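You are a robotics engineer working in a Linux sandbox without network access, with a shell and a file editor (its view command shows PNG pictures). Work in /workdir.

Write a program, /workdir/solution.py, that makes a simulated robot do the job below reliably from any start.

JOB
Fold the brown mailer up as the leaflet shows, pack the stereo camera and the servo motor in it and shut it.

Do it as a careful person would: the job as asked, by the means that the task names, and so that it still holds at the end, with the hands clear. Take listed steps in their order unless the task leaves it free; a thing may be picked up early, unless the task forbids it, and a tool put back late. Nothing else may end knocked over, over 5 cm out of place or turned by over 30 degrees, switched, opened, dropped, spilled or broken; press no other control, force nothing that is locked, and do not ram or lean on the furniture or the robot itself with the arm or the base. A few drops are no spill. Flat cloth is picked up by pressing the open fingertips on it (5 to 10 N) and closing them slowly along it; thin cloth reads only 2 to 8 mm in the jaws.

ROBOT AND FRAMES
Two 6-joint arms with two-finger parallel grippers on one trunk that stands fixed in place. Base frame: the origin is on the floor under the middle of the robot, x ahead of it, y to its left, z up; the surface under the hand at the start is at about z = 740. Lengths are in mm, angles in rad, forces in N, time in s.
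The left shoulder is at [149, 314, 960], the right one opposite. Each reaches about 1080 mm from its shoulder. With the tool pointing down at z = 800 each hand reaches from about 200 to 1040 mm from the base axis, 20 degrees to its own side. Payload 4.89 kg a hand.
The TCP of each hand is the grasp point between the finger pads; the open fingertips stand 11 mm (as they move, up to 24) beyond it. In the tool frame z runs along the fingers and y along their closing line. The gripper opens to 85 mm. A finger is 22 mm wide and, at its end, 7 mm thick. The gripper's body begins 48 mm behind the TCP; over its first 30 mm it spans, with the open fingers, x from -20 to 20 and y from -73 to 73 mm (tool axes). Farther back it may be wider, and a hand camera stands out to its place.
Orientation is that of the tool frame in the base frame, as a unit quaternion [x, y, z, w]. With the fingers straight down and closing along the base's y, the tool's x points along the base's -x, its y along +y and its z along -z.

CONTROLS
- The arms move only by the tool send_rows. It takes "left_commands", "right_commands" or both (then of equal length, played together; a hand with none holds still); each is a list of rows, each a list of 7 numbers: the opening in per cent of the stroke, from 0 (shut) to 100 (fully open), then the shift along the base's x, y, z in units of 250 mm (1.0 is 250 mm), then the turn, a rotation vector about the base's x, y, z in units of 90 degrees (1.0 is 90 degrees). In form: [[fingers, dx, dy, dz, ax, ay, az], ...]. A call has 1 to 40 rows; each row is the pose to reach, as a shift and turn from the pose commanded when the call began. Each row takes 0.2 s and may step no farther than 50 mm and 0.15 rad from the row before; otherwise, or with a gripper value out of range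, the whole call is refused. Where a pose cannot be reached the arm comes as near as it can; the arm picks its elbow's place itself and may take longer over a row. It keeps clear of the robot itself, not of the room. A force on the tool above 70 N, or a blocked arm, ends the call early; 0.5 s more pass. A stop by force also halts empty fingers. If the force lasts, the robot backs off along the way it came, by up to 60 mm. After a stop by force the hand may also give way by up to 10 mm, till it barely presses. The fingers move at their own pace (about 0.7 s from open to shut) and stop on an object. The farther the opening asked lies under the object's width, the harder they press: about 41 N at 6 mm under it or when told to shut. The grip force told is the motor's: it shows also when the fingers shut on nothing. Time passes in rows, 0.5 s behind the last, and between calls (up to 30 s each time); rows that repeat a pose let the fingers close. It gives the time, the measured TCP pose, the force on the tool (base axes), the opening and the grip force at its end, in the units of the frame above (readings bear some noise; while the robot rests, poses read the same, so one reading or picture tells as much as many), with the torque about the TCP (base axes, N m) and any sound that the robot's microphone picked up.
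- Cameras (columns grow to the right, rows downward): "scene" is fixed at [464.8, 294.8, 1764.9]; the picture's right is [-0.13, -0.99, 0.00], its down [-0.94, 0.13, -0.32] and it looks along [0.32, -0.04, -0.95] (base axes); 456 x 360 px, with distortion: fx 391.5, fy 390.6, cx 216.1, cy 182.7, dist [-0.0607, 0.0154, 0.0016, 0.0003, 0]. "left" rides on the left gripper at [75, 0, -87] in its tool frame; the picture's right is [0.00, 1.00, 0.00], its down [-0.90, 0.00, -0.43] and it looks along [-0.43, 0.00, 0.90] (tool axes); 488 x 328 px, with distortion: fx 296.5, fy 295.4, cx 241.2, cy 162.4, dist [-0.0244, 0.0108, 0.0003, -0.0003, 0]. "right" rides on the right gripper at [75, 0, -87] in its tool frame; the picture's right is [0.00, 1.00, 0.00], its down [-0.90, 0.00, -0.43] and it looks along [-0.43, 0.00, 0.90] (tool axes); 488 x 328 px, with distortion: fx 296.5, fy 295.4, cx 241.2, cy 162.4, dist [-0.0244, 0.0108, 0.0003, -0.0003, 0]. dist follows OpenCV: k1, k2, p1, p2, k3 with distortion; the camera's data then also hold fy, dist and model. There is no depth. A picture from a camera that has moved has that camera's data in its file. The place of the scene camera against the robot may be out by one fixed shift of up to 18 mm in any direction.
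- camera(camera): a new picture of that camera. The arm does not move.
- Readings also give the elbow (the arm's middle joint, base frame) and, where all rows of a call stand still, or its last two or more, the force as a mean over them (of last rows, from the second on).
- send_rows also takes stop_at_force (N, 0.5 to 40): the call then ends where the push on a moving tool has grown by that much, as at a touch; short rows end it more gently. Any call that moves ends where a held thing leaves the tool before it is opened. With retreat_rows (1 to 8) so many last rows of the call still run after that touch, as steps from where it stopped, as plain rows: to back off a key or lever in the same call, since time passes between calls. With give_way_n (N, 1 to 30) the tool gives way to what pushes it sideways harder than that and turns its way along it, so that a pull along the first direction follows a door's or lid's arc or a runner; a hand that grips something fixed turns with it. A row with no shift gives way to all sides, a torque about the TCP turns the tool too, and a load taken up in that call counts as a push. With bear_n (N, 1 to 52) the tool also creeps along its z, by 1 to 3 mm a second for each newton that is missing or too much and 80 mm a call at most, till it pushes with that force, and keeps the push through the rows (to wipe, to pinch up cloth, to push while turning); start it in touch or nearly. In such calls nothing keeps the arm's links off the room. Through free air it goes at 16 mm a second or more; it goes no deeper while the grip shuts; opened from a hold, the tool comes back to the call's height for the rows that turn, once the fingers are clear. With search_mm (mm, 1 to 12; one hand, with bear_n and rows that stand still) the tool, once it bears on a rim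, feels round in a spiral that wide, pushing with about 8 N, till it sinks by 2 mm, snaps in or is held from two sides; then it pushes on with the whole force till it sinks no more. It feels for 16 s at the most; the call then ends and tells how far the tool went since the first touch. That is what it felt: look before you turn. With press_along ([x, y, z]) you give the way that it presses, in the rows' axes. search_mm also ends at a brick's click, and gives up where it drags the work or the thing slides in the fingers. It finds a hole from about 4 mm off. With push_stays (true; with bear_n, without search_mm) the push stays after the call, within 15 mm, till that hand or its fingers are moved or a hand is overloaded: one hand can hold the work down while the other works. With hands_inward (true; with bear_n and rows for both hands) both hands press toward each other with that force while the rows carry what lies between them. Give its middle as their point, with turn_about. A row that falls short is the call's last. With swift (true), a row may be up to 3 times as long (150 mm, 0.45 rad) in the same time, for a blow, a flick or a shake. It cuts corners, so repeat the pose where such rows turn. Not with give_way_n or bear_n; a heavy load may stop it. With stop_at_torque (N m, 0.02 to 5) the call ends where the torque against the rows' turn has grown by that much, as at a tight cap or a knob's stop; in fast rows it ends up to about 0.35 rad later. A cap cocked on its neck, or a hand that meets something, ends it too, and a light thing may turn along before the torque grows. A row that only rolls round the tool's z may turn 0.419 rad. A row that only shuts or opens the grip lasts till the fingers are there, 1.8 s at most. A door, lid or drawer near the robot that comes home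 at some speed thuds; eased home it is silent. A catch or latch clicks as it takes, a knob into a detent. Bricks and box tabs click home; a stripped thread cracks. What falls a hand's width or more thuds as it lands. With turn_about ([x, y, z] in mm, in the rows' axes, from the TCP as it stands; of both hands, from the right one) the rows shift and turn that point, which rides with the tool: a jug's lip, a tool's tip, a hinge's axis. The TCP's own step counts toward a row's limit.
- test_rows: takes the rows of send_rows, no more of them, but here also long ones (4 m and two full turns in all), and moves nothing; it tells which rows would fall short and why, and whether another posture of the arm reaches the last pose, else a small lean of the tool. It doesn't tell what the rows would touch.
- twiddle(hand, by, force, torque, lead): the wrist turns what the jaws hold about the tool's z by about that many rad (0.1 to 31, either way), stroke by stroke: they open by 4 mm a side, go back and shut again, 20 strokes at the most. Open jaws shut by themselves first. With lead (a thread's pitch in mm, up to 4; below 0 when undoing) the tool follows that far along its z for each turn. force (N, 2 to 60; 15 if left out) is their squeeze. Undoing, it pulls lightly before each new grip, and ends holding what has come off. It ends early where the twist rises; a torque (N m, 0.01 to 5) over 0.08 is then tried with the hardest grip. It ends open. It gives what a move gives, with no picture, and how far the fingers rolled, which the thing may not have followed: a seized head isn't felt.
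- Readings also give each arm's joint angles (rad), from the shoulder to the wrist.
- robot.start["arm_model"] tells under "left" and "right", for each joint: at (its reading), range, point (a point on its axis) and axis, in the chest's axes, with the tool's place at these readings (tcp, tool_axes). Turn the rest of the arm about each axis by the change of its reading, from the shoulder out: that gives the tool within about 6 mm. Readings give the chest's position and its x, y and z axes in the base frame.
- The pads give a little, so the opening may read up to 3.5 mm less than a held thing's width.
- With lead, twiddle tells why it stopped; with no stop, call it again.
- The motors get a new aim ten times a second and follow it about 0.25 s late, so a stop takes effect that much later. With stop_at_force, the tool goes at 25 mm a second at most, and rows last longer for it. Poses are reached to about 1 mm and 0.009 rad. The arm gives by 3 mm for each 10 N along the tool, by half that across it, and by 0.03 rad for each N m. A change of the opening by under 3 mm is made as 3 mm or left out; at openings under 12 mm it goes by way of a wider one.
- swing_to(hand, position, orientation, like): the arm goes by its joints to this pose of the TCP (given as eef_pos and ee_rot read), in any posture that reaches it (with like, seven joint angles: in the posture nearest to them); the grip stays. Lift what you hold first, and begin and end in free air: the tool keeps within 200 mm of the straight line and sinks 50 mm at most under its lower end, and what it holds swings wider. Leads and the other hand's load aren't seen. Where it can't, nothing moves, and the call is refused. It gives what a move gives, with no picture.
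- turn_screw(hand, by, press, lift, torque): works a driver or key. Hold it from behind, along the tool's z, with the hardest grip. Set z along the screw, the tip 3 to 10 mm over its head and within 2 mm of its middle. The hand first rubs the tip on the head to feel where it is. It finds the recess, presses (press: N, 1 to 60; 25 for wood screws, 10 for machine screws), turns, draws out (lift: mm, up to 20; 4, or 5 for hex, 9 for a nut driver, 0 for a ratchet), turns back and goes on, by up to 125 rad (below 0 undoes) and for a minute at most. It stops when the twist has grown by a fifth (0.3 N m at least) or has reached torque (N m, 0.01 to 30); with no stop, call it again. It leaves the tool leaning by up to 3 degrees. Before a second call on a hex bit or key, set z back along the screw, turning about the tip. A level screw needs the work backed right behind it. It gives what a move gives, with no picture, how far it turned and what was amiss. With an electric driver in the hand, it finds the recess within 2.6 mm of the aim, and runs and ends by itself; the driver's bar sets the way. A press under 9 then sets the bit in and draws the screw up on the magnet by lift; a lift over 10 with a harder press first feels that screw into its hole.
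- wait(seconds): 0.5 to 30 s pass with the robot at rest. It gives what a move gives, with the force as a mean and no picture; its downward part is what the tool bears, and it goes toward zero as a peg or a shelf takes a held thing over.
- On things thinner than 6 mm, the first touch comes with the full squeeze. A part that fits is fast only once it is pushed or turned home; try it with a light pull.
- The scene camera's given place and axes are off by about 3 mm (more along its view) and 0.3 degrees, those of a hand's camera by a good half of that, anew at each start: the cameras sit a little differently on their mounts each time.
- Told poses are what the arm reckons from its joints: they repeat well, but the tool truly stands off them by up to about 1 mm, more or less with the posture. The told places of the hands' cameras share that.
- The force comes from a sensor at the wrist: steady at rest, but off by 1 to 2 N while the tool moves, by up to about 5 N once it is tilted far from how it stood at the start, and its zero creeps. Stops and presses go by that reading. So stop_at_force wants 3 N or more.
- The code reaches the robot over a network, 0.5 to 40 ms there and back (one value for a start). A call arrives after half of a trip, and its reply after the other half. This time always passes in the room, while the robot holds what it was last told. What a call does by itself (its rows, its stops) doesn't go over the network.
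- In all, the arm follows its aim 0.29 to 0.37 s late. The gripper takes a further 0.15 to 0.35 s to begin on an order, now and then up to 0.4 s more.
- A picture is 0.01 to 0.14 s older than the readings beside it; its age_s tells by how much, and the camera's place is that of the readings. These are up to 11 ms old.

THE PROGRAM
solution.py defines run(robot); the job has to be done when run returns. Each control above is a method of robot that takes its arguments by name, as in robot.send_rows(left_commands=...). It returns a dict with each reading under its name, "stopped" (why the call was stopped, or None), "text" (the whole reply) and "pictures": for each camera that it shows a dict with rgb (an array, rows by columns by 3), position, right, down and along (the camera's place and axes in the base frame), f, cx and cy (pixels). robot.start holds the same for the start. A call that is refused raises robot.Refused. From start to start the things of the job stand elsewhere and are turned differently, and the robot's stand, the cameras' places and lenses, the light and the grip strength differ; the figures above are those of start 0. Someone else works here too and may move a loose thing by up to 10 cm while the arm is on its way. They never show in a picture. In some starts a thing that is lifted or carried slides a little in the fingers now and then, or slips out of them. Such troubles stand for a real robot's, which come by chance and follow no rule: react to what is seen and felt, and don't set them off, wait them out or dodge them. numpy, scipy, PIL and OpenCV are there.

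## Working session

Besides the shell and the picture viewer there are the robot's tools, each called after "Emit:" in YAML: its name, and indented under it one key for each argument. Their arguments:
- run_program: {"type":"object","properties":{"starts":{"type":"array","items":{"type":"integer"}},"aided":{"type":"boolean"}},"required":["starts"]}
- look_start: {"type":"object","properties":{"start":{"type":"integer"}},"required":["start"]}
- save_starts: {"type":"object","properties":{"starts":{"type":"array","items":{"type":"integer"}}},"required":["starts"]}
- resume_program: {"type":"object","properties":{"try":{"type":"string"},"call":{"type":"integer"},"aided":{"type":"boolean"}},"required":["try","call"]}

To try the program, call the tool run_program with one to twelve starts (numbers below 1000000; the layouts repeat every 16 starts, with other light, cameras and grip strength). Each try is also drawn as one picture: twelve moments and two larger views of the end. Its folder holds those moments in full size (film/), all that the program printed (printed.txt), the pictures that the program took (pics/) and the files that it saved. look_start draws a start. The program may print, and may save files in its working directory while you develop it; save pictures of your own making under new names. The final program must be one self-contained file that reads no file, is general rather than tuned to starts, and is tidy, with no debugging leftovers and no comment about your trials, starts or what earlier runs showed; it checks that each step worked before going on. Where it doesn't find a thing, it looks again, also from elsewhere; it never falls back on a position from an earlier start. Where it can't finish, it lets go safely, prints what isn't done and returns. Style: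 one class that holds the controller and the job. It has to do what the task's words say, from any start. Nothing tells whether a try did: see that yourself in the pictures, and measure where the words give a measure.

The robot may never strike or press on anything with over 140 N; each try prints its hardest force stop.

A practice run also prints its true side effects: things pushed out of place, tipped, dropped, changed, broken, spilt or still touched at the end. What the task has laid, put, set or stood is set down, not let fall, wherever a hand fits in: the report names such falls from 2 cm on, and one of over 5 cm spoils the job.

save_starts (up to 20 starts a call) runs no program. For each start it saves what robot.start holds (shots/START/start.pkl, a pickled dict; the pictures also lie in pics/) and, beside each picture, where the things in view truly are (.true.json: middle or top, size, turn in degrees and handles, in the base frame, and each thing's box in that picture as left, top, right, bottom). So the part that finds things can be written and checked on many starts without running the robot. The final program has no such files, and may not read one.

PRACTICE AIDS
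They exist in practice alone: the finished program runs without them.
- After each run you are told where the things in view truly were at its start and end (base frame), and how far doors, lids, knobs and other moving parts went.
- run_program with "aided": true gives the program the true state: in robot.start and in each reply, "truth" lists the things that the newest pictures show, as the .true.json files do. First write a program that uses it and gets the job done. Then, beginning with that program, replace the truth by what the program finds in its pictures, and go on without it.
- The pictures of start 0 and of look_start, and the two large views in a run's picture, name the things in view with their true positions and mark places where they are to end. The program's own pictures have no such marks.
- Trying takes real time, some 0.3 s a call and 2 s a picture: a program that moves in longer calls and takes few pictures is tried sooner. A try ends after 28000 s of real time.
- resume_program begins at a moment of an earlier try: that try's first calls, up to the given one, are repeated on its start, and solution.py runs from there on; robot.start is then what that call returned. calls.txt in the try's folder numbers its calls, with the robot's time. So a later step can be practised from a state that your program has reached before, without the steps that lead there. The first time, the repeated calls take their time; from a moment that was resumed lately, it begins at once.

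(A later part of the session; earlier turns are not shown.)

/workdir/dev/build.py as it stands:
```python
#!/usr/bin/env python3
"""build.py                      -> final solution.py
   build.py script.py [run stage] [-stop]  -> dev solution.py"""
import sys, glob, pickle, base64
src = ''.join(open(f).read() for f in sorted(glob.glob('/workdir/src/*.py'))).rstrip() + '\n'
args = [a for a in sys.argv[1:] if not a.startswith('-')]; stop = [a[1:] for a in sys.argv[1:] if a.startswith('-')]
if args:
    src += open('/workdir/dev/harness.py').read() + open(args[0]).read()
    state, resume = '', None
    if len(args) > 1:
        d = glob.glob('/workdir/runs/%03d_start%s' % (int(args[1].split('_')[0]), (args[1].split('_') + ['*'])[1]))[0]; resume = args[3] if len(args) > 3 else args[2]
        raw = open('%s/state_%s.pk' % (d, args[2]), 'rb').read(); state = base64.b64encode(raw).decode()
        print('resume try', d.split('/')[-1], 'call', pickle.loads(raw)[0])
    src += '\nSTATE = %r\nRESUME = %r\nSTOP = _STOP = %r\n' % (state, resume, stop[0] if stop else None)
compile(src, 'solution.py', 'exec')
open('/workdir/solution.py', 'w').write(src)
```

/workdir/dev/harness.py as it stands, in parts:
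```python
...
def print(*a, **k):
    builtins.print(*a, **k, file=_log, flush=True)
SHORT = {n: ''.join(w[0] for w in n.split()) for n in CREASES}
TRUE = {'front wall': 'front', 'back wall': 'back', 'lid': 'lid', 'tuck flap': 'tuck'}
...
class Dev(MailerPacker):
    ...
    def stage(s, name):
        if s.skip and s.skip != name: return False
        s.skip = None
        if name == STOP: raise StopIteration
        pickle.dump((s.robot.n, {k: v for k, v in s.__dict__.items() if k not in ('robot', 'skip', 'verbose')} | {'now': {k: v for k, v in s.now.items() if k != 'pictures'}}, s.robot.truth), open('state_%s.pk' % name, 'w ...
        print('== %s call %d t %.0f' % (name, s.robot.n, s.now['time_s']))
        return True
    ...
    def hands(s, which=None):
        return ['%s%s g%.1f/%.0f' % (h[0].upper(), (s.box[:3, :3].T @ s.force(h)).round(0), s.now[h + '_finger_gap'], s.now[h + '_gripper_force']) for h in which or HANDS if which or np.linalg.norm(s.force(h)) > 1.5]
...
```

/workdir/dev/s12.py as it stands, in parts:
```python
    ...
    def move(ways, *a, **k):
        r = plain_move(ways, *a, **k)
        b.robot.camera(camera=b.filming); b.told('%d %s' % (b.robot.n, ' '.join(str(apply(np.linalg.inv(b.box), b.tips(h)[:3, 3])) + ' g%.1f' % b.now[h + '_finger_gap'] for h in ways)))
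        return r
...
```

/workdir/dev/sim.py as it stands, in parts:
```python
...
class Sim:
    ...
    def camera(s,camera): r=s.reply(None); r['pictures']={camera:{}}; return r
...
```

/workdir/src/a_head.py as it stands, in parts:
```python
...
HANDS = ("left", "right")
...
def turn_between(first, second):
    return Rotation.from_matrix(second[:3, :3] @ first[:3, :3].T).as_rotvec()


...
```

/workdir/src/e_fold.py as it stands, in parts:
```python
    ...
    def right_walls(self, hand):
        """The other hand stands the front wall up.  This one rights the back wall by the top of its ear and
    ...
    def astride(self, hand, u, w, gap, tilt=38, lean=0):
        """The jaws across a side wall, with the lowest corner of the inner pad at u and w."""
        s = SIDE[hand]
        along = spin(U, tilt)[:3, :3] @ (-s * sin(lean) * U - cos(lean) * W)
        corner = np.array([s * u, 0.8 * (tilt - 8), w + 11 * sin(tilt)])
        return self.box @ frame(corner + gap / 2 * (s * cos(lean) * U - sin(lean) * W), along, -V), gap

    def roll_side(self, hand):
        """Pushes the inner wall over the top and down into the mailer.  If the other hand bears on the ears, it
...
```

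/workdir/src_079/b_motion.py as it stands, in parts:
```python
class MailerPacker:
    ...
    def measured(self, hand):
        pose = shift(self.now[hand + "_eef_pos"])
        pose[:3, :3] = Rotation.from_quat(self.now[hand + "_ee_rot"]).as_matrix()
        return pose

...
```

```bash
cd /workdir && cat src/g_shut.py src/f_pack.py dev/harness.py; ls runs/083_start20152 runs/084*; 
```

```text
    # ------------------------------------------------------------------ shutting

    def press_side(self, hand):
        """Holds the mailer down by the outer edge of a side wall's top, clear of the lid."""
        s = SIDE[hand]
        pose = frame((s * (89.5 + 5.5 * cos(20)), -20, 60.5 - 5.5 * sin(20)), (-s * sin(20), 0, -cos(20)), s * U)
        for _ in range(3):
            self.travel(hand, shift(40 * W) @ self.box @ pose, 0, self.detour(hand, -40))
            if self.sight(self.picture(hand), 2) or self.pushing:
                break
            self.find_mailer(hand)
        self.move({hand: [(shift(4 * W) @ self.box @ pose, 0)]}, step=15)
        self.move({hand: [(shift(-5 * W) @ self.box @ pose, 0)] * 2}, step=3)
        self.push_down(hand, 27)

    def fold_wing(self, hand):
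        """Bends the wing forward from above, then squeezes it flat against the lid so that it stays square."""
        s, wing = SIDE[hand], hand + " wing"
        grasp = frame((s * 107, 182, 0), (-s * sin(15), -cos(15), 0), s * U)
        for self.folds[wing] in (self.folds[wing], 30, 55):
            self.pinch(hand, self.panel(wing) @ grasp, 0, via=self.detour(hand), standoff=55)
            self.bend(hand, wing, grasp, {wing: 112}, hold=3)
            self.bend(hand, wing, grasp, {wing: 58})
            if self.release_card(hand, 20, 55):
                break
        else:
            raise RuntimeError(f"the {wing} won't fold")

        def clamp(u, gap, behind=2.0):
            return self.panel("lid") @ frame((s * u, 177, gap / 2 - HALF_CARD - behind), (-s * sin(60), -cos(60), 0), V), gap

        self.travel(hand, *clamp(135, 40, 7))
        for _ in range(3):
            self.move({hand: [clamp(100, 40, 7), clamp(70, 38, 4), clamp(50, 35)]}, step=6)
            self.move({hand: [clamp(48, gap, 0) for gap in (30, 26, 22, 18, 14)] + [clamp(48, 10, 0)] * 12})
            self.move({hand: [clamp(48, gap) for gap in (18, 26, 34)] + [clamp(70, 38, 4), clamp(135, 40, 7)]}, step=12)
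            self.folds[wing] = 84
            self.sight(self.picture(hand), 2)
            if self.seen.get(wing, 90) > 80:
                self.folds[wing] = 93
                return
        raise RuntimeError(f"the {wing} doesn't stay folded")

    def fold_tuck_flap(self, hand):
        grasp = frame((25 * SIDE[hand], 248, 0), -V, SIDE[hand] * U)
        for self.folds["tuck"] in (self.folds["tuck"], 20, 40):
            self.pinch(hand, self.panel("tuck") @ grasp, 0, standoff=45, via=[apply(self.box, (140 * SIDE[hand], 54, 235))])
            self.bend(hand, "tuck", grasp, {"tuck": 40, "lid": -22}, {"tuck": 88, "lid": -25}, hold=6)
            self.bend(hand, "tuck", grasp, {"tuck": 47, "lid": -5})
            if self.release_card(hand, 20, 45):
                return
        raise RuntimeError("the tuck flap won't fold")

    def on_card(self, name, v, lid, tuck=90):
        """A point on the outside of the lid or the tuck flap, in the mailer's frame."""
        return apply(np.linalg.inv(self.box) @ self.panel(name, {"lid": lid, "tuck": tuck}), (0, v, -HALF_CARD))

    def fingertips(self, hand, back, front):
        """The hand with the inner edges of its fingertips at these two points."""
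        side = SIDE[hand] * U
        return self.box @ frame((back + front) / 2 - 15 * side, np.cross(U, front - back), side), np.linalg.norm(front - back)

    def shut_lid(self, hand):
        """The front finger folds the tuck flap into the jaws; both fingers carry it down behind the front wall;
        then the front finger lets go and the back one takes the lid the rest of the way."""
        def folding(tuck, gap):
            front = self.on_card("tuck", 259, 0, tuck)
            return self.fingertips(hand, front + gap * np.array([0, cos(30), -sin(30)]), front)

        def carrying(lid, tuck, deep):
            return self.fingertips(hand, self.on_card("lid", 217.5 - deep, lid), self.on_card("tuck", 217.5 + deep, lid, tuck))

        def finishing(lid, lean, gap):
            back = self.on_card("lid", 192, lid)
            return self.fingertips(hand, back, back + gap * np.array([0, -cos(lean), -sin(lean)]))

        pose, gap = folding(25, 60)
        self.travel(hand, shift(30 * W) @ pose, gap, [self.tips(hand)[:3, 3] + 25 * W])
        self.move({hand: [(pose, gap)]}, step=12)
        self.move({hand: [folding(tuck, min(60, 60 - 0.45 * (tuck - 90))) for tuck in range(30, 121, 5)]
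                   + [carrying(0, 120, 41.5)] * 3})
        self.move({hand: [carrying(lid, 120, 41.5 - lid * 0.27) for lid in range(3, 52, 3)]})
        self.move({hand: [carrying(lid, tuck, 27) for lid, tuck in (
            (55, 120), (58, 119), (61, 117), (64, 114), (67, 110), (70, 106), (72, 103))]}, step=4)
        self.move({hand: [finishing(73, 25, 48), finishing(76, 12, 55), finishing(80, 0, 55), finishing(90, -8, 55)]}, step=4)
        self.folds.update(lid=90, tuck=90)

    def press_lid(self, hand):
        top = self.box @ frame(self.on_card("lid", 207, 90), -W, SIDE[hand] * U)
        self.move({hand: [(shift(18 * W) @ self.tips(hand), self.gap[hand])] + [(shift(18 * W) @ top, 0)] * 4})
        self.move({hand: [(shift(-5 * W) @ top, 0)] * 15}, step=4)
        self.move({hand: [(shift(60 * W) @ top, 0)]}, step=10)
    # ------------------------------------------------------------------ the items

    def seek(self, hand, name):
        """Looks for an item that isn't where it was: with the scene camera, then from above all round."""
        self.park(hand)
        pose = self.find_item(self.picture("scene"), name)
        last = self.items.get(name, self.spot)[:2, 3]
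        for x, y in (np.clip(last, (330, -150), (850, 450)), *LOOKOUTS):
            if pose is None:
                pose = self.find_item(self.look_down(hand, (x, y), 180), name)
        if pose is None:
            raise RuntimeError(f"the {name} isn't to be found")
        self.items[name] = pose

    def item_grasp(self, hand, name):
        """The fingertips' pose and opening for taking an item.  Where it is far away the hand leans, the jaws may
        come at a slant, for they turn the item as they shut, and the stereo camera may be taken by its near end."""
        pose, best = self.items[name], (np.inf,)
        middle = apply(pose, (-5, -2, 0) if name == SERVO else (0, 0, 0))
        for cost, lean, twist, short in sorted(
                (lean + 1.2 * abs(twist) + 2 * short, lean, twist, short) for lean in (0, 14, 22, 30, 37, 44, 51)
                for twist in (0, -14, 14, -28, 28, -42, 42) for short in (0, 18, 34) if not short or name == CAMERA and lean > 25):
            for end, camera in ((0, 1), (180, 1), (0, -1), (180, -1))[:4 if 0 < lean < 40 else 2] if cost < best[0] else ():
                ahead, spot = level(heading(pose) + end + twist), middle - short * level(heading(pose) + end)
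                grasp = frame(spot + sin(lean) * (7 * ahead + 11 * W) + 3.5 * W, sin(lean) * ahead - cos(lean) * W, camera * ahead)
                hazard = self.hazard(hand, grasp)
                if np.isfinite(hazard):
                    hazard += self.hazard(hand, grasp @ shift(-100 * W)) + 2 * abs(self.joints_for(hand, grasp @ shift(-18 * W))[5])
                    best = min(best, (cost + hazard, end, camera, grasp, OPEN if twist else 66), key=lambda choice: choice[0])
        if np.isinf(best[0]):
            raise RuntimeError(f"the {name} is out of reach")
        return best[3:]

    def holds_item(self, hand):
        return self.now[hand + "_finger_gap"] > self.gap[hand] + 3

    def pick(self, hand, name):
        """Takes an item and lifts it just clear of the table.  Gives the pose in which it was taken."""
        for _ in range(6):
            if name not in self.items:
                self.seek(hand, name)
            expected, (grasp, gap) = self.items[name], self.item_grasp(hand, name)
            self.fly(hand, grasp @ shift(-100 * W), gap)
            pose = self.find_item(self.picture(hand), name, expected[:3, 3])
            if pose is None:
                self.seek(hand, name)
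                continue
            if name == CAMERA and abs(wrapped(heading(pose) - heading(expected))) > 90:
                pose = pose @ spin(W, 180)
            self.items[name], change = pose, np.linalg.inv(expected) @ pose
            if np.linalg.norm(change[:2, 3]) > 15 or abs(heading(change)) > 15:
                continue
            grasp = pose @ np.linalg.inv(expected) @ grasp
            self.move({hand: [(grasp @ shift(-65 * W), gap)]})
            if not self.move({hand: [(grasp, gap)]}, step=5, stop_at_force=14):
                self.move({hand: [(grasp, part) for part in np.arange(gap, 12, -6)] + [(grasp, 12)] * 4})
                self.move({hand: [(shift(12 * W) @ grasp, 12)]}, step=6)
                if self.holds_item(hand):
                    return grasp
            self.let_go(hand, gap, 60)
        raise RuntimeError(f"the {name} can't be picked up")

    def carry(self, hand, way):
        return not self.move({hand: way}, step=16, turn=6, carrying=True) and self.holds_item(hand)

    def set_down(self, hand, pose, ease=10):
        """Lowers what the hand holds until it stands and eases the jaws.  False if it stands too high for that."""
        self.move({hand: [(shift(-2 * W) @ pose, self.gap[hand])]}, step=5, stop_at_force=5)
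        if self.tips(hand)[2, 3] > pose[2, 3] + 25:
            return False
        self.grip(hand, self.now[hand + "_finger_gap"] + ease)
        return True

    def shift_item(self, hand, name, grasp, place, azimuth=None):
        """Carries an item low over the table and sets it down at `place`, with the hand turned to `azimuth`."""
        turn = 0 if azimuth is None else azimuth - heading(grasp)
        goal = shift(*place[:2], 0) @ spin(W, turn) @ shift(*-grasp[:2, 3], 0) @ grasp
        arrived = self.carry(hand, self.route(hand, shift(12 * W) @ goal, self.gap[hand])) and self.set_down(hand, goal)
        here = self.tips(hand)
        self.items[name] = placed(*here[:2, 3], self.table, heading(here))
        self.let_go(hand, 66, 70)
        return arrived

    def clear_work_spot(self):
        """The servo waits between the work spot and the robot, out of the blank's way."""
        self.spot = self.work_spot()
        place = apply(self.spot, SERVO_PLACE)
        for _ in range(4):
            if self.shift_item("left", SERVO, self.pick("left", SERVO), place, heading(self.spot) + 180):
                return
        raise RuntimeError("the servo keeps slipping")

    def staging_place(self, hand, name, reach):
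        """The nearest free place within `reach` of the shoulder, where the hand can take an item upright."""
        shoulder = np.array(self.arms[hand]["point"][0][:2])
        places = np.stack(np.meshgrid(np.arange(400, 950, 10), np.arange(-200, 700, 10)), -1).reshape(-1, 2)
        cost = (np.maximum(0, np.linalg.norm(places - shoulder, axis=1) - reach)
                + np.maximum(0, 310 - np.linalg.norm(places - self.box[:2, 3], axis=1))
                + np.maximum(0, 85 - self.room("edge", places)) + np.maximum(0, 130 - self.room("things", places)))
        return places[np.argmin(4 * cost + np.linalg.norm(places - self.items[name][:2, 3], axis=1))]

    def overhang(self, hand, shot):
        """How far the middle of the stereo camera is off the fingertips' toward the hand's camera."""
        reach = np.arange(15, 90, 0.5)
        lines = apply(self.tips(hand), [[(x, y, 2.5) for x in reach] for y in (-8, 0, 8)])
        warmth, light = hues(self.sample(shot, self.pixels(shot, lines)))
        blue = ((warmth < -0.45) & (light > 0.04)).sum(0) >= 2
        return reach[blue].max() - 45 if blue.any() else np.inf

    def berth(self, name):
        """The item's place in the mailer: the stereo camera lies across its left half, the servo where there is room."""
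        if name == CAMERA:
            return -34, 4
        taken = apply(self.packed[CAMERA], [(x, 0, 0) for x in range(-35, 36, 10)])[:, :2]
        places = [(u, v) for u in (34, -34) for v in (4, 22, -14)]
        return max(places, key=lambda place: min(52, np.linalg.norm(taken - place, axis=1).min()))

    def lay_in(self, hand, name):
        """Carries an item round the lid, over the wall in front of the lid's wing and down into the mailer.
        The hand leans inward there, which lets the item lie farther out than the fingers' backs would allow."""
        s, (u, v) = SIDE[hand], self.berth(name)

        def over(u, v, w, lean=0):
            return self.box @ frame((u, v, w), (np.sign(u) * sin(lean), sin(6), -1), -V), self.gap[hand]

        def to_entry(w, via=()):
            return (self.carry(hand, self.route(hand, *over(*entry, w), via))
                    and (not self.mailer_moved() or self.carry(hand, [over(*entry, w)])))

        here = apply(np.linalg.inv(self.box), self.tips(hand)[:3, 3])
        behind = [apply(self.box, (s * 215, corner, 14)) for corner in (170, 0) if corner < here[1]]
        entry = (s * 160, -20) if behind or here[1] > -110 and s * here[0] > 110 else (s * 30, -135)
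        crossing = [(entry[0], min(entry[1], -52), 84), (0.8 * u, -52, 84, 10), (0.8 * u, 3, 76, 10)]
        if not (to_entry(16, behind) and self.carry(hand, [over(*place) for place in crossing])):
            return False
        shot = self.picture(hand)
        slid = self.overhang(hand, shot) if name == CAMERA else 0
        if (abs(slid) < 16 and self.sight(shot, 4) and self.carry(hand, [over(u, v + slid, 76, 10)])
                and self.set_down(hand, over(u, v + slid, 5, 10)[0], 7)):
            self.back_off(hand, 85)
            return True
        if self.holds_item(hand) and self.carry(hand, [over(*place) for place in crossing[::-1]]) and to_entry(80):
            self.set_down(hand, over(*entry, 3)[0])
        return False

    def lies_inside(self, name, shot):
        pose = self.find_item(shot, name, self.box[:3, 3])
        if pose is None or np.abs(apply(np.linalg.inv(self.box) @ pose, ITEM_OUTLINES[name])[:, :2] / (84, 57)).max() > 1:
            return False
        self.packed[name] = np.linalg.inv(self.box) @ pose
        return True

    def pack(self, hand, name):
        """An item that had to be taken with a leaning hand is first set down nearer and taken again upright."""
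        self.park(OTHER[hand])
        for _ in range(6):
            if self.lies_inside(name, self.find_mailer(hand)):
                return
            for reach in range(820, 700, -25):
                grasp = self.pick(hand, name)
                if grasp[2, 2] < -cos(5):
                    break
                self.shift_item(hand, name, grasp, self.staging_place(hand, name, reach))
            else:
                raise RuntimeError(f"the {name} can't be taken upright")
            laid = self.lay_in(hand, name)
            self.items[name] = placed(*self.tips(hand)[:2, 3], self.table, heading(self.tips(hand)))
            if not laid:
                self.let_go(hand, 46, 70)
        raise RuntimeError(f"the {name} won't go in")



# ======================================================================= dev harness
import sys, builtins, pickle, base64, traceback, time as _time
np.set_printoptions(precision=1, suppress=True, linewidth=200)
_log = open('log.txt', 'w')
def print(*a, **k):
    builtins.print(*a, **k, file=_log, flush=True)
SHORT = {n: ''.join(w[0] for w in n.split()) for n in CREASES}
TRUE = {'front wall': 'front', 'back wall': 'back', 'lid': 'lid', 'tuck flap': 'tuck'}
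for _s in HANDS:
    for _a, _b in (('front ear', 'front ear'), ('back ear', 'back ear'), ('outer wall', 'outer'), ('wall top', 'top'), ('inner wall', 'inner'), ('lid wing', 'wing')):
        TRUE[f'{_s} {_a}'] = f'{_s} {_b}'
DEFAULTS = {'packed': {}, 'clicks': 0, 'pushing': set(), 'unloaded': {h: np.zeros(3) for h in HANDS}}
class Counted:
    def __init__(s, robot, n):
        s._r, s.n, s.start, s.Refused, s.truth = robot, n, dict(robot.start), robot.Refused, {}
        s.note(robot.start)
    def note(s, rep):
        t = rep.get('truth')
        if t:
            s.seen = {x['name']: x for x in (t.get('things', t) if isinstance(t, dict) else t)}
            s.truth.update(s.seen)
    def __getattr__(s, name):
        f = getattr(s._r, name)
        def call(**k):
            rep = f(**k); s.n += 1; s.note(rep)
            more = [l for l in rep.get('text', '').split('\n') if l and not l.startswith(('left_', 'right_', 'chest', 'time_s', 'left joints', 'right joints', 'stops so far'))]
            if name == 'wait': print('   wait', s.n)
            if name != 'camera' and more and not (len(more) == 1 and 'mean' in more[0]): print('   [%d]' % s.n, ' | '.join(more)[:260])
            return rep
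        return call
class Dev(MailerPacker):
    verbose = False
    def stage(s, name):
        if s.skip and s.skip != name: return False
        s.skip = None
        if name == STOP: raise StopIteration
        pickle.dump((s.robot.n, {k: v for k, v in s.__dict__.items() if k not in ('robot', 'skip', 'verbose')} | {'now': {k: v for k, v in s.now.items() if k != 'pictures'}}, s.robot.truth), open('state_%s.pk' % name, 'wb'))
        print('== %s call %d t %.0f' % (name, s.robot.n, s.now['time_s']))
        return True
    def true_box(s):
        t = s.robot.truth['brown mailer']
        return shift(*t['centre'][:2], s.table + HALF_CARD) @ spin(W, t['yaw'])
    def true_folds(s):
        return {TRUE[n[13:]]: t['now'] for n, t in s.robot.seen.items() if n[13:] in TRUE}
    def tell(s, tag='', cam='scene'):
        s.robot.camera(camera=cam); s.told(tag)
    def told(s, tag=''):
        if 'brown mailer' not in s.robot.truth: return
        D = np.linalg.inv(s.box) @ s.true_box(); t = s.robot.truth['brown mailer']
        print('  T', tag, ' '.join('%s%d' % (SHORT[k], a) for k, a in sorted(s.true_folds().items()) if abs(a) > 2), '| d', D[:2, 3], '%.0f' % np.degrees(np.arctan2(D[1, 0], D[0, 0])),
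              'z%.0f tilt%s' % (t['centre'][2], t.get('tilt')), '' if 'brown mailer' in s.robot.seen else 'UNSEEN', *s.hands())
    def hands(s, which=None):
        return ['%s%s g%.1f/%.0f' % (h[0].upper(), (s.box[:3, :3].T @ s.force(h)).round(0), s.now[h + '_finger_gap'], s.now[h + '_gripper_force']) for h in which or HANDS if which or np.linalg.norm(s.force(h)) > 1.5]
    def move(s, ways, *a, **k):
        r = super().move(ways, *a, **k)
        if s.verbose:
            print('   m%d' % s.robot.n, *[apply(np.linalg.inv(s.box), s.tips(h)[:3, 3]) for h in ways], *s.hands(ways), *[x for x in s.hands() if x[0].lower() not in [h[0] for h in ways]])
        return r
    def picture(s, camera):
        shot = super().picture(camera)
        if getattr(s.robot, 'truth', None) is not None:
            pickle.dump({'box': s.box, 'folds': dict(s.folds), 'mounts': dict(s.mounts), 'casts': s.casts, 'truth': getattr(s.robot, 'seen', {}), 'camera': camera,
                         'shot': {k: (v.astype(np.float16) if k == 'rgb' else v) for k, v in shot.items()}, 'who': [f.name for f in traceback.extract_stack()[-5:-1]]}, open('look_%03d.pk' % s.robot.n, 'wb'))
        return shot
    def fit_mailer(s, shots, play=4.0, calibrate=()):
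        old = s.box; r = super().fit_mailer(shots, play, calibrate); D = np.linalg.inv(old) @ s.box; e = ''
        if 'brown mailer' in getattr(s.robot, 'seen', {}):
            E = np.linalg.inv(s.true_box()) @ s.box; tf = s.true_folds()
            e = 'err %s ' % np.r_[E[:2, 3], heading(E)] + ' '.join('%s%d/%d' % (SHORT[k], a, tf[k]) for k, a in s.seen.items() if k in tf and abs(a - tf[k]) > 4)
        if 'brown mailer' in getattr(s.robot, 'seen', {}): e += ' |' + ' '.join('%s%d' % (SHORT[k], a) for k, a in sorted(tf.items()) if abs(a - s.folds[k]) > 9)
        print('  fit%d %s %s %.2f/%d moved %s' % (s.robot.n, traceback.extract_stack()[-3].name, shots[0]['camera'][0], *r, np.r_[D[:2, 3], heading(D)]), e, *[s.mounts[c] for c in calibrate])
        return r
    def find_item(s, shot, name, near=None):
        p = super().find_item(shot, name, near); t = getattr(s.robot, 'seen', {}).get(name)
        print('  item%d' % s.robot.n, name[:5], shot['camera'][0], None if p is None else np.r_[p[:2, 3], heading(p)] - (0 if t is None else np.r_[t['centre'][:2], t['yaw']]), '' if t is None else t['centre'])
        return p
    def spot_mailer(s, shot):
        old = s.box; top = super().spot_mailer(shot); D = np.linalg.inv(old) @ s.box; e = ''
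        if 'brown mailer' in s.robot.truth: E = np.linalg.inv(s.true_box()) @ s.box; e = 'err %s' % np.r_[E[:2, 3], heading(E)]
        print('  spot%d %.2f moved %s' % (s.robot.n, top, np.r_[D[:2, 3], heading(D)]), e); return top
    def choose_handle(s, *a):
        r = super().choose_handle(*a); print('  handle %.0f' % r[0], r[1], r[2][1], r[3][1], len(r[4]), 'spot', s.spot[:2, 3]); return r
    def peek(s, hand, eye, at, down=-W, via=()):
        """aim a hand camera (box frame)"""
        eye, at = apply(s.box, eye), apply(s.box, at)
        along = unit(at - eye); dn = s.box[:3, :3] @ np.array(down, float); dn = unit(dn - along * (dn @ along))
        R = np.column_stack([np.cross(dn, along), dn, along]) @ np.array([[0, 1, 0], [-.903, 0, -.43], [-.43, 0, .903]])
        P = shift(eye - R @ [75, 0, -87]); P[:3, :3] = Rotation.from_matrix(R).as_matrix()
        s.travel(hand, P @ shift(tip_reach(s.gap[hand]) * W), s.gap[hand], via)
def run(robot):
    n, state, truth = pickle.loads(base64.b64decode(STATE)) if STATE else (0, None, {})
    r = Counted(robot, n)
    if state:
        r.truth = {**truth, **r.truth}; r.seen = r.truth
        b = Dev.__new__(Dev); b.__dict__.update(DEFAULTS); b.__dict__.update(state); b.robot = r
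    else:
        b = Dev(r)
    b.skip = RESUME
    try:
        script(b)
        b.skip = None; b.stage('end')
    except StopIteration:
        b.skip = None; globals()['STOP'] = None; b.stage(_STOP)
    except Exception:
        tb = traceback.extract_tb(sys.exc_info()[2]); print('FAILED', repr(sys.exc_info()[1]), 'call', r.n, '/'.join('%s:%d' % (f.name, f.lineno) for f in tb[2:]))
        r.camera(camera='left'); r.camera(camera='right'); b.told('fail')
runs/083_start20152:
calls.txt
film
film.png
log.txt
look_002.pk
look_004.pk
look_006.pk
look_008.pk
look_010.pk
look_021.pk
look_028.pk
look_039.pk
look_042.pk
look_044.pk
look_046.pk
look_051.pk
look_057.pk
look_069.pk
look_077.pk
look_084.pk
look_094.pk
look_115.pk
look_142.pk
look_144.pk
look_153.pk
look_161.pk
look_168.pk
look_180.pk
look_182.pk
look_187.pk
look_190.pk
look_200.pk
look_213.pk
look_215.pk
look_224.pk
look_226.pk
look_237.pk
look_243.pk
look_245.pk
look_251.pk
look_254.pk
look_256.pk
look_262.pk
look_264.pk
look_270.pk
pics
printed.txt
solution.py
state_bring_blank.pk
state_clear_work_spot.pk
state_fold_back_wall.pk
state_fold_front_wall.pk
state_fold_left_ears.pk
state_fold_right_ears.pk
state_fold_wings.pk
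state_lock_left_wall.pk
state_lock_right_wall.pk
state_pack_camera.pk
state_pack_servo.pk
state_raise_side_walls.pk
state_survey.pk

runs/084_start20152:
calls.txt
film
film.png
log.txt
look_180.pk
look_182.pk
look_187.pk
look_190.pk
pics
printed.txt
solution.py
state_end.pk
state_lock_right_wall.pk
```

```bash
cd /workdir && cp solution.py dev/final_085pre.py; sed -n '/== lock_right_wall/,/== pack_servo/p' runs/083_start20152/log.txt | cut -c1-220; echo ------; cat runs/084_start20152/log.txt | cut -c1-220; sed -n 188,212p runs/083_start20152/calls.txt | cut -c1-200
```

```text
== lock_right_wall call 175 t 435
   m176 [ 41.1 -53.7  23.2] R[ 3. -0.  6.] g4.3/18
   m177 [ 41.1 -53.7  21.9] R[3. 0. 8.] g4.3/17
   m178 [ 41.1 -53.7  21. ] R[ 3. -0. 12.] g4.3/18
   m179 [-115.  -35.  190.] L[ 0. -1. -0.] g19.9/0 R[ 3.  0. 10.] g4.3/18
  fit180 steady l 0.82/142 moved [-2.5 -1.5  2.9] err [-0.7 -0.8  0.3]  |
   m181 [-98.   41.5 121.5] L[-0. -0. -0.] g0.0/17 R[ 3. -0. 10.] g4.3/18
  fit182 right_walls l 0.88/97 moved [0.5 0.7 0.1] err [-0.2 -0.1 -0.6]  |
   m183 [-98.   41.8  65.5] L[0. 0. 0.] g0.0/17 R[ 3. -0. 12.] g4.3/18
   m184 [-86.    2.5  42.7] L[-1.  0.  6.] g18.4/0 R[ 4. -0. 12.] g4.3/18
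   m185 [-86.    2.5  42.7] L[-2. -1. 13.] g18.8/0 R[ 3.  1. 10.] g4.3/18
   m186 [ 40.4 -55.2  21. ] R[2. 1. 2.] g25.9/0 L[-1. -1. 14.] g19.6/0
  fit187 right_walls l 0.96/74 moved [0.5 0.4 0.2] err [ 0.4  0.3 -0.3]  |rbe86
   m188 [ 73.5 -55.2  93.5] R[2. 1. 1.] g25.9/0 L[-2. -0. 14.] g19.6/0
   m189 [216.    0.  105.5] R[3. 1. 2.] g0.0/17 L[-1. -1. 14.] g19.6/0
  fit190 roll_side r 0.62/131 moved [-0.3  0.5 -0.1] err [ 0.1 -0.1 -0.4] l-2/-7 |
   m191 [73.   0.  79.2] R[ 0. -1.  2.] g38.4/0 L[-0. -1. 13.] g19.6/0
   m192 [74.5 24.  21.8] R[-0. -1. 11.] g33.1/0 L[ 1. -1. 14.] g19.6/0
   m193 [-85.9   1.8  43.9] L[-0.  1.  2.] g18.8/0 R[-1. -1. 11.] g33.1/1
   m194 [81.  24.  18.8] R[3. 0. 6.] g14.4/13 L[-1.  1.  3.] g18.8/0
   m195 [85.  24.  17.8] R[-2. -0.  4.] g9.2/19 L[0. 1. 3.] g18.8/0
   [196] heard: click, click
   m196 [85.  24.  15.8] R[1. 0. 2.] g21.1/0 L[ 0. -1.  2.] g17.6/0
   m197 [85.  24.  12.8] R[ 1. -0. 10.] g9.6/21
== lock_left_wall call 197 t 488
   m198 [-85.9  -4.4 123.7] L[-0.  0. -1.] g18.0/0 R[ 1. -1.  8.] g9.6/21
   m199 [-216.     0.   105.5] L[ 0. -1. -1.] g0.0/17 R[ 1. -1.  8.] g9.6/21
  fit200 roll_side l 0.51/124 moved [-3.4  1.2 -0.5] err [-1.4 -1.   0.1] rt90/79 ri90/101 |ri101 rt79
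   m201 [-73.    0.   79.2] L[1. 0. 1.] g37.9/1 R[ 1. -1.  8.] g9.6/21
   m202 [-74.5  24.   21.8] L[ 2. -0. -0.] g33.6/1 R[ 0. -1.  8.] g9.6/21
   m203 [-81.   24.   18.8] L[ 2. -0. -2.] g15.1/14 R[-0. -0.  7.] g9.6/21
   m204 [-85.   24.   17.8] L[ 4. -1.  2.] g9.2/20 R[-2.  1.  6.] g9.6/21
   [205] heard: click, click
   m205 [-85.   24.   15.8] L[ 0.  1. -3.] g21.1/0 R[ 0. -2.  7.] g9.6/21
   m206 [-85.   24.   12.8] L[ 3. -1.  4.] g9.6/21 R[-4. -1.  5.] g9.6/21
   m207 [-85.   24.   12.8] L[ 0.  1. -3.] g24.4/0 R[-0. -1.  8.] g9.6/21
   m208 [-85.  -31.4  83.7] L[ 1.  1. -3.] g24.4/0 R[1. 1. 5.] g9.6/21
   m209 [88.2 23.6 12.8] R[ 0. -0.  2.] g24.4/0 L[ 1.  1. -4.] g24.4/0
   m210 [ 88.7 -31.8  83.7] R[0. 0. 2.] g24.4/0 L[ 1.  1. -3.] g24.4/0
== pack_camera call 210 t 527
  fit213 find_mailer l 0.92/231 moved [1.7 0.2 0.3] err [-0.7 -0.8 -0.6] rt89/77 |rt77
  item213 stere l None [1068.0, 134.0, 750.0]
  item215 stere l [-0.7  0.1 -0.3] [1068.0, 134.0, 750.0]
   [220] stopped in row 11 (left hand): the held thing left the tool; the commanded pose is now the measured one
  item224 stere l [-1.3 -0.2  0.2] [988.0, 125.0, 750.0]
  item226 stere l [-0.8  0.4  0.3] [988.0, 125.0, 750.0]
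  item237 stere l [-0.8  0.5  0.2] [818.0, 190.0, 750.0]
  spot243 0.78 moved [ 0.7  2.8 -1.4] err [ 0.1  2.  -2. ]
  fit245 lay_in l 0.82/97 moved [-0.8  1.6  0.3] err [-1.5  0.8 -0.3] rt89/77 ri90/101 |ri101 rt77
   [247] stopped in row 15 (left hand): the force on the tool changed by as much as was asked; the commanded pose now lies on the row's line, as far along as the tool got
  fit251 find_mailer l 0.96/239 moved [ 0.4 -1.2 -0.2] err [-1.1 -0.4 -0.5] rt89/77 |rt77
  item251 stere l [  1.1   1.6 179. ] [420.0, 45.0, 753.0]
== pack_servo call 251 t 620
------
== lock_right_wall call 175 t 435
  fit180 steady l 0.80/140 moved [-2.4 -1.6  2.7] err [-0.6 -0.9  0.1]  |
  fit182 right_walls l 0.91/103 moved [0.6 0.9 0.1] err [ 0.1 -0.1  0.2]  |
  fit187 right_walls l 0.98/79 moved [0.5 0.8 0.2] err [-0.5 -0.2 -0.6]  |rbe87
  fit190 roll_side r 0.67/137 moved [-0.1  0.8  0. ] err [-0.6  0.5 -0.5] b87/92 l-2/-9 |l-9
  P rolled rbe 89.9 rfe 89.9 ri 124.5 ro 90.4 rt 48.0 L[-0. -0.  4.] g17.6/0 R[2. 1. 7.] g14.4/5 off [-0.6 -0.2  2.2] [ 0.3  0.2 -0.1]
  P squeezed rbe 89.9 rfe 89.9 ri 121.5 ro 90.5 rt 58.0 L[-0. -0.  4.] g17.6/0 R[-2.  0.  4.] g9.2/20 off [-1.9 -0.3  1.9] [0.1 0.1 0.3]
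  P eased rbe 89.9 rfe 89.9 ri 119.7 ro 90.4 rt 59.8 L[-0. -0.  4.] g17.6/0 R[-3.  0.  5.] g9.2/5 off [-1.6 -0.1  1.5] [0.1 0.2 0.4]
  P w 3 rbe 90.0 rfe 90.0 ri 119.1 ro 90.4 rt 60.5 L[-0. -0.  4.] g17.2/0 R[-0.  2. 12.] g9.2/8 off [-1.4 -0.4  4.5] [0.5 0.3 0.2]
  P w -3 b 86.0 rbe 89.6 rfe 89.6 ri 112.0 ro 90.0 rt 68.0 L[-0. -0.  4.] g17.2/0 R[ 2. -2. 22.] g9.2/8 off [-1.6 -0.2  8.4] [0.3 0.3 0.1]
   [209] heard: click, click
  P w -7 b 86.9 rbe 89.5 rfe 89.5 ri 97.3 ro 89.6 rt 83.1 L[-0.  0.  2.] g17.2/0 R[ 3.  0. 28.] g9.6/8 off [-1.5 -0.5 10.3] [-0.2  0.3 -0.2]
  P w -10 b 87.0 rbe 89.5 rfe 89.4 ri 94.1 ro 89.6 rt 86.4 L[-0.  0.  2.] g17.2/0 R[ 1. -1. 37.] g9.6/8 off [-1.6 -0.7 12.5] [-0.8  0.4 -0.1]
  P w -13 b 87.0 rbe 89.4 rfe 89.4 ri 91.1 ro 89.6 rt 89.3 L[-0.  0.  2.] g17.2/0 R[ 1.  0. 42.] g9.6/8 off [-1.6 -0.8 15. ] [-1.   0.3 -0.3]
  P w -16 b 87.1 rbe 89.4 rfe 89.4 ri 87.8 ro 89.6 rt 92.6 L[-0.  0.  2.] g17.2/0 R[ 1.  0. 50.] g9.6/8 off [-1.6 -0.7 17.4] [-1.2  0.4 -0.1]
  P w -19 b 87.1 rbe 89.5 rfe 89.4 ri 86.1 ro 89.6 rt 94.4 L[1. 0. 2.] g17.2/0 R[ 1.  1. 59.] g9.6/8 off [-1.7 -0.9 20. ] [-1.6  0.4 -0.2]
  P opened b 87.4 rbe 89.5 rfe 89.5 ri 85.9 ro 89.7 rt 94.6 L[ 0. -0.  2.] g17.2/0 R[ 1. -1. 55.] g20.8/0 off [-2.  -1.4 20. ] [-1.7  0.8  0. ]
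  P up rbe 89.4 rfe 89.4 ri 85.8 ro 89.5 rt 93.5 L[ 0. -0.  3.] g17.2/0 R[ 1. -0.  2.] g20.8/0 off [-0.8  0.1  0.7] [-0.1  0.2  0.2]
== end call 229 t 500
188 457.8 s send_rows
189 461.6 s send_rows
190 461.7 s camera
191 469.7 s send_rows
192 473.7 s send_rows
193 475.8 s send_rows
194 477.9 s send_rows
195 479.5 s send_rows
196 486.2 s send_rows
197 488.4 s send_rows
198 489.7 s send_rows
199 493.9 s send_rows
200 494.0 s camera
201 501.9 s send_rows
202 506.0 s send_rows
203 508.1 s send_rows
204 510.4 s send_rows
205 517.2 s send_rows
206 519.5 s send_rows
207 522.2 s send_rows
208 523.4 s send_rows
209 525.9 s send_rows
210 527.2 s send_rows
211 532.2 s send_rows
212 536.1 s send_rows
```

```bash
cd /workdir; ls runs | tail -30
```

```text
076_start9009
077_start6006
078_start6006
079_start7
080_start102
080_start6006
080_start67
080_start78
080_start83
080_start86
080_start94
080_start99
081_start6006
082_start20006
082_start20030
082_start20035
082_start20048
082_start20071
082_start20092
082_start20097
082_start20114
082_start20132
082_start20152
082_start20171
082_start20191
083_start20006
083_start20097
083_start20152
083_start20191
084_start20152
```

```bash
cd /workdir && cat > dev/s13.py <<'EOF'
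def script(b):
    def peek(tag):
        f = {}
        for cam in ('left', 'right'):
            b.robot.camera(camera=cam); f.update({n[13:]: t['now'] for n, t in b.robot.seen.items() if n[13:] in TRUE})
        inv = np.linalg.inv(b.box) @ b.measured('right'); aim = np.linalg.inv(b.box) @ b.aim['right']
        print('  P', tag, ' '.join('%s %.1f' % (SHORT[TRUE[k]], a) for k, a in sorted(f.items()) if k in ('right wall top', 'right inner wall', 'right outer wall', 'front wall', 'back wall', 'right front ear', 'right back ear')),
              *b.hands(HANDS), 'off', (inv - aim)[:3, 3], np.degrees(turn_between(aim, inv)))
    b.stage('lock_right_wall')
    hand = 'right'
    b.right_walls('left'); b.roll_side(hand)
    b.move({hand: [b.astride(hand, 85, 11, 0)] * 5})
    deep = -13
    b.move({hand: [b.astride(hand, 81.5, w, 7) for w in (11, 11, 11, 11, deep, deep)]
               + [b.astride(hand, 74.5, deep, 21)] * 4 + [b.astride(hand, 74.5, 9, 21)]}, step=2.5)
    peek('first')
    b.move({hand: [b.astride(hand, 85, 9, 0)] * 5 + [b.astride(hand, 85, 6, 0)]}); peek('held')
    b.move({hand: [b.astride(hand, 74.5, 6, 21)] * 4}); peek('open')
    for w in (-3, -7, -10, -13, -16):
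        b.move({hand: [b.astride(hand, 74.5, w, 21)] * 3}, step=2.5); peek('w %d' % w)
    b.move({hand: [b.astride(hand, 74.5, 9, 21)] * 2}, step=2.5); peek('up')
    b.move({hand: [b.astride(hand, 85, 9, 0)] * 5 + [b.astride(hand, 85, 6, 0)]}); peek('held')
EOF
python3 dev/build.py dev/s13.py 83_20152 lock_right_wall
```

```text
resume try 083_start20152 call 175
```

Emit:
resume_program:
  try: "083_start20152"
  call: 175
  aided: true

```text
start 20152: the program ran to its end; ended at 506 s after 50 calls; force stops 0; side effects: parts mailer left front ear is still touched; parts mailer left back ear is still touched; parts mailer right side is still touched; parts mailer right inner is still touched; picture: runs/085_start20152/film.png
truly, at the start (base frame, mm): brown mailer middle [763.0, 148.0, 741.0], turned 178.0 degrees; stereo camera middle [1068.0, 134.0, 750.0], turned 20.0 degrees; brown mailer inside top [763.0, 144.0, 743.0], turned 178.0 degrees; servo motor middle [489.0, 71.0, 749.0], turned -160.0 degrees; mailer leaflet middle [751.0, -245.0, 873.0], turned -174.0 degrees; brown mailer tuck flap middle [753.0, -95.0, 741.0], turned to -0.0 degrees (shut 90.0, open 0.0); brown mailer right lid wing middle [658.0, -14.0, 741.0], turned to 0.0 degrees (shut 90.0, open 0.0); brown mailer right front ear middle [658.0, 234.0, 741.0], turned to -0.0 degrees (shut 90.0, open 0.0); brown mailer lid middle [756.0, -17.0, 741.0], turned to -0.0 degrees (shut 90.0, open 0.0); wiring chart middle [790.0, -466.0, 880.0], turned 0.0 degrees; brown mailer left lid wing middle [855.0, -22.0, 741.0], turned to 0.0 degrees (shut 90.0, open 0.0); brown mailer front wall middle [766.0, 231.0, 741.0], turned to 0.0 degrees (shut 90.0, open 0.0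); brown mailer right inner wall middle [580.0, 155.0, 741.0], turned to 0.0 degrees (shut 90.0, open 0.0); brown mailer right wall top middle [612.0, 154.0, 741.0], turned to 0.0 degrees (shut 90.0, open 0.0); brown mailer right back ear middle [651.0, 70.0, 741.0], turned to 0.0 degrees (shut 90.0, open 0.0); brown mailer right outer wall middle [645.0, 153.0, 741.0], turned to -0.0 degrees (shut 90.0, open 0.0)
truly, at the end (base frame, mm): brown mailer middle [416.0, 10.0, 741.0], turned -88.0 degrees; stereo camera middle [1068.0, 134.0, 750.0], turned 20.0 degrees; brown mailer inside top [420.0, 10.0, 743.0], turned -88.0 degrees; servo motor middle [240.0, -20.0, 749.0], turned 90.0 degrees; brown mailer right outer wall middle [419.0, -78.0, 771.0], turned to 89.6 degrees (shut 90.0, open 0.0); brown mailer right inner wall middle [419.0, -72.0, 771.0], turned to 87.3 degrees (shut 90.0, open 0.0); brown mailer right wall top middle [419.0, -75.0, 800.0], turned to 93.2 degrees (shut 90.0, open 0.0); brown mailer right front ear middle [388.0, -76.0, 770.0], turned to 89.5 degrees (shut 90.0, open 0.0); brown mailer left front ear middle [383.0, 95.0, 770.0], turned to 87.1 degrees (shut 90.0, open 0.0); brown mailer left back ear middle [445.0, 98.0, 770.0], turned to 85.9 degrees (shut 90.0, open 0.0); brown mailer left outer wall middle [413.0, 121.0, 761.0], turned to 40.0 degrees (shut 90.0, open 0.0); brown mailer left wall top middle [412.0, 146.0, 782.0], turned to 0.4 degrees (shut 90.0, open 0.0); brown mailer left inner wall middle [412.0, 159.0, 811.0], turned to 28.3 degrees (shut 90.0, open 0.0); brown mailer left lid wing middle [472.0, 111.0, 853.0], turned to -0.8 degrees (shut 90.0, open 0.0); brown mailer right lid wing middle [478.0, -86.0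, 853.0], turned to 0.1 degrees (shut 90.0, open 0.0); brown mailer back wall middle [471.0, 12.0, 771.0], turned to 88.4 degrees (shut 90.0, open 0.0)
truly, parts that move: brown mailer tuck flap turns from 90 (shut) to 0 (open) degrees: -0 at the start, -0 to -0 on the way, -0 at the end; brown mailer right lid wing turns from 90 (shut) to 0 (open) degrees: 0 at the start, 0 to 0.1 on the way, 0.1 at the end; brown mailer right front ear turns from 90 (shut) to 0 (open) degrees: -0 at the start, -0 to 90.1 on the way, 89.5 at the end; brown mailer lid turns from 90 (shut) to 0 (open) degrees: -0 at the start, -8 to -0 on the way, -7.9 at the end; brown mailer left lid wing turns from 90 (shut) to 0 (open) degrees: 0 at the start, -0.9 to 0.4 on the way, -0.8 at the end; brown mailer front wall turns from 90 (shut) to 0 (open) degrees: 0 at the start, 0 to 92.5 on the way, 92.5 at the end; brown mailer right inner wall turns from 90 (shut) to 0 (open) degrees: 0 at the start, 0 to 137.5 on the way, 87.3 at the end; brown mailer right wall top turns from 90 (shut) to 0 (open) degrees: 0 at the start, -0.2 to 94.5 on the way, 93.2 at the end
```

```bash
cd /workdir && cat runs/085_start20152/log.txt | cut -c1-220
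```

```text
== lock_right_wall call 175 t 435
  fit180 steady l 0.81/141 moved [-2.5 -1.4  2.9] err [-0.7 -0.7  0.3]  |
  fit182 right_walls l 0.86/96 moved [0.7 0.4 0.1] err [-0.  -0.3 -0.5]  |
  fit187 right_walls l 0.96/75 moved [0.4 0.5 0.1] err [ 0.4  0.2 -0.4]  |rbe87
  fit190 roll_side r 0.62/133 moved [-0.4  0.6 -0. ] err [ 0.   0.8 -0.5] l-2/-7 |
   [196] heard: click, click
  P first rbe 89.4 rfe 89.4 ri 87.8 ro 89.5 rt 91.6 L[-1.  0.  3.] g18.8/0 R[1. 0. 1.] g21.1/0 off [-0.7 -0.6  1. ] [-0.1  0.2 -0.3]
  P held rbe 89.5 rfe 89.5 ri 89.0 ro 89.6 rt 91.5 L[-1.  0.  3.] g19.2/0 R[ 2. -1.  8.] g9.6/22 off [-1.2 -0.2  4.1] [0.2 0.3 0.1]
  P open rbe 89.4 rfe 89.4 ri 89.0 ro 89.5 rt 90.3 L[-0.  0.  3.] g19.2/0 R[ 1. -0.  2.] g21.6/0 off [-1.1 -0.2  1.2] [0.2 0.3 0.1]
  P w -3 b 88.2 rbe 89.4 rfe 89.4 ri 89.0 ro 89.5 rt 90.3 L[-0.  0.  3.] g19.2/0 R[-0. -2. 16.] g21.6/0 off [-1.2 -0.5  6.1] [-0.4  0.4  0.1]
  P w -7 b 88.2 rbe 89.5 rfe 89.5 ri 89.0 ro 89.6 rt 91.0 L[-0.  0.  3.] g18.8/0 R[-0. -1. 26.] g21.6/0 off [-1.1 -1.   9. ] [-1.2  0.6  0. ]
  P w -10 b 88.2 rbe 89.5 rfe 89.5 ri 89.0 ro 89.6 rt 91.4 L[-0.  0.  3.] g18.8/0 R[-0. -2. 32.] g21.6/0 off [-1.1 -1.1 11.7] [-1.3  0.6 -0.1]
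  P w -13 b 88.2 rbe 89.5 rfe 89.5 ri 87.1 ro 89.9 rt 93.4 L[-0.  0.  3.] g18.8/0 R[-1. -1. 40.] g21.6/0 off [-1.7 -1.  14.5] [-1.7  0.8 -0.2]
  P w -16 b 88.2 rbe 89.5 rfe 89.5 ri 86.0 ro 89.8 rt 94.5 L[-0.  0.  3.] g18.8/0 R[-1. -2. 47.] g21.6/0 off [-1.5 -1.1 17.3] [-1.7  0.8 -0.2]
  P up rbe 89.5 rfe 89.5 ri 86.0 ro 89.5 rt 93.3 L[-0. -0.  3.] g19.2/0 R[1. 0. 2.] g21.6/0 off [-0.7 -0.4  0.9] [-0.1  0.3  0. ]
  P held rbe 89.5 rfe 89.5 ri 87.3 ro 89.6 rt 93.2 L[-0.  0.  3.] g18.8/0 R[2. 0. 8.] g9.6/21 off [-0.8 -0.6  3.9] [0.1 0.3 0.1]
== end call 225 t 506
```

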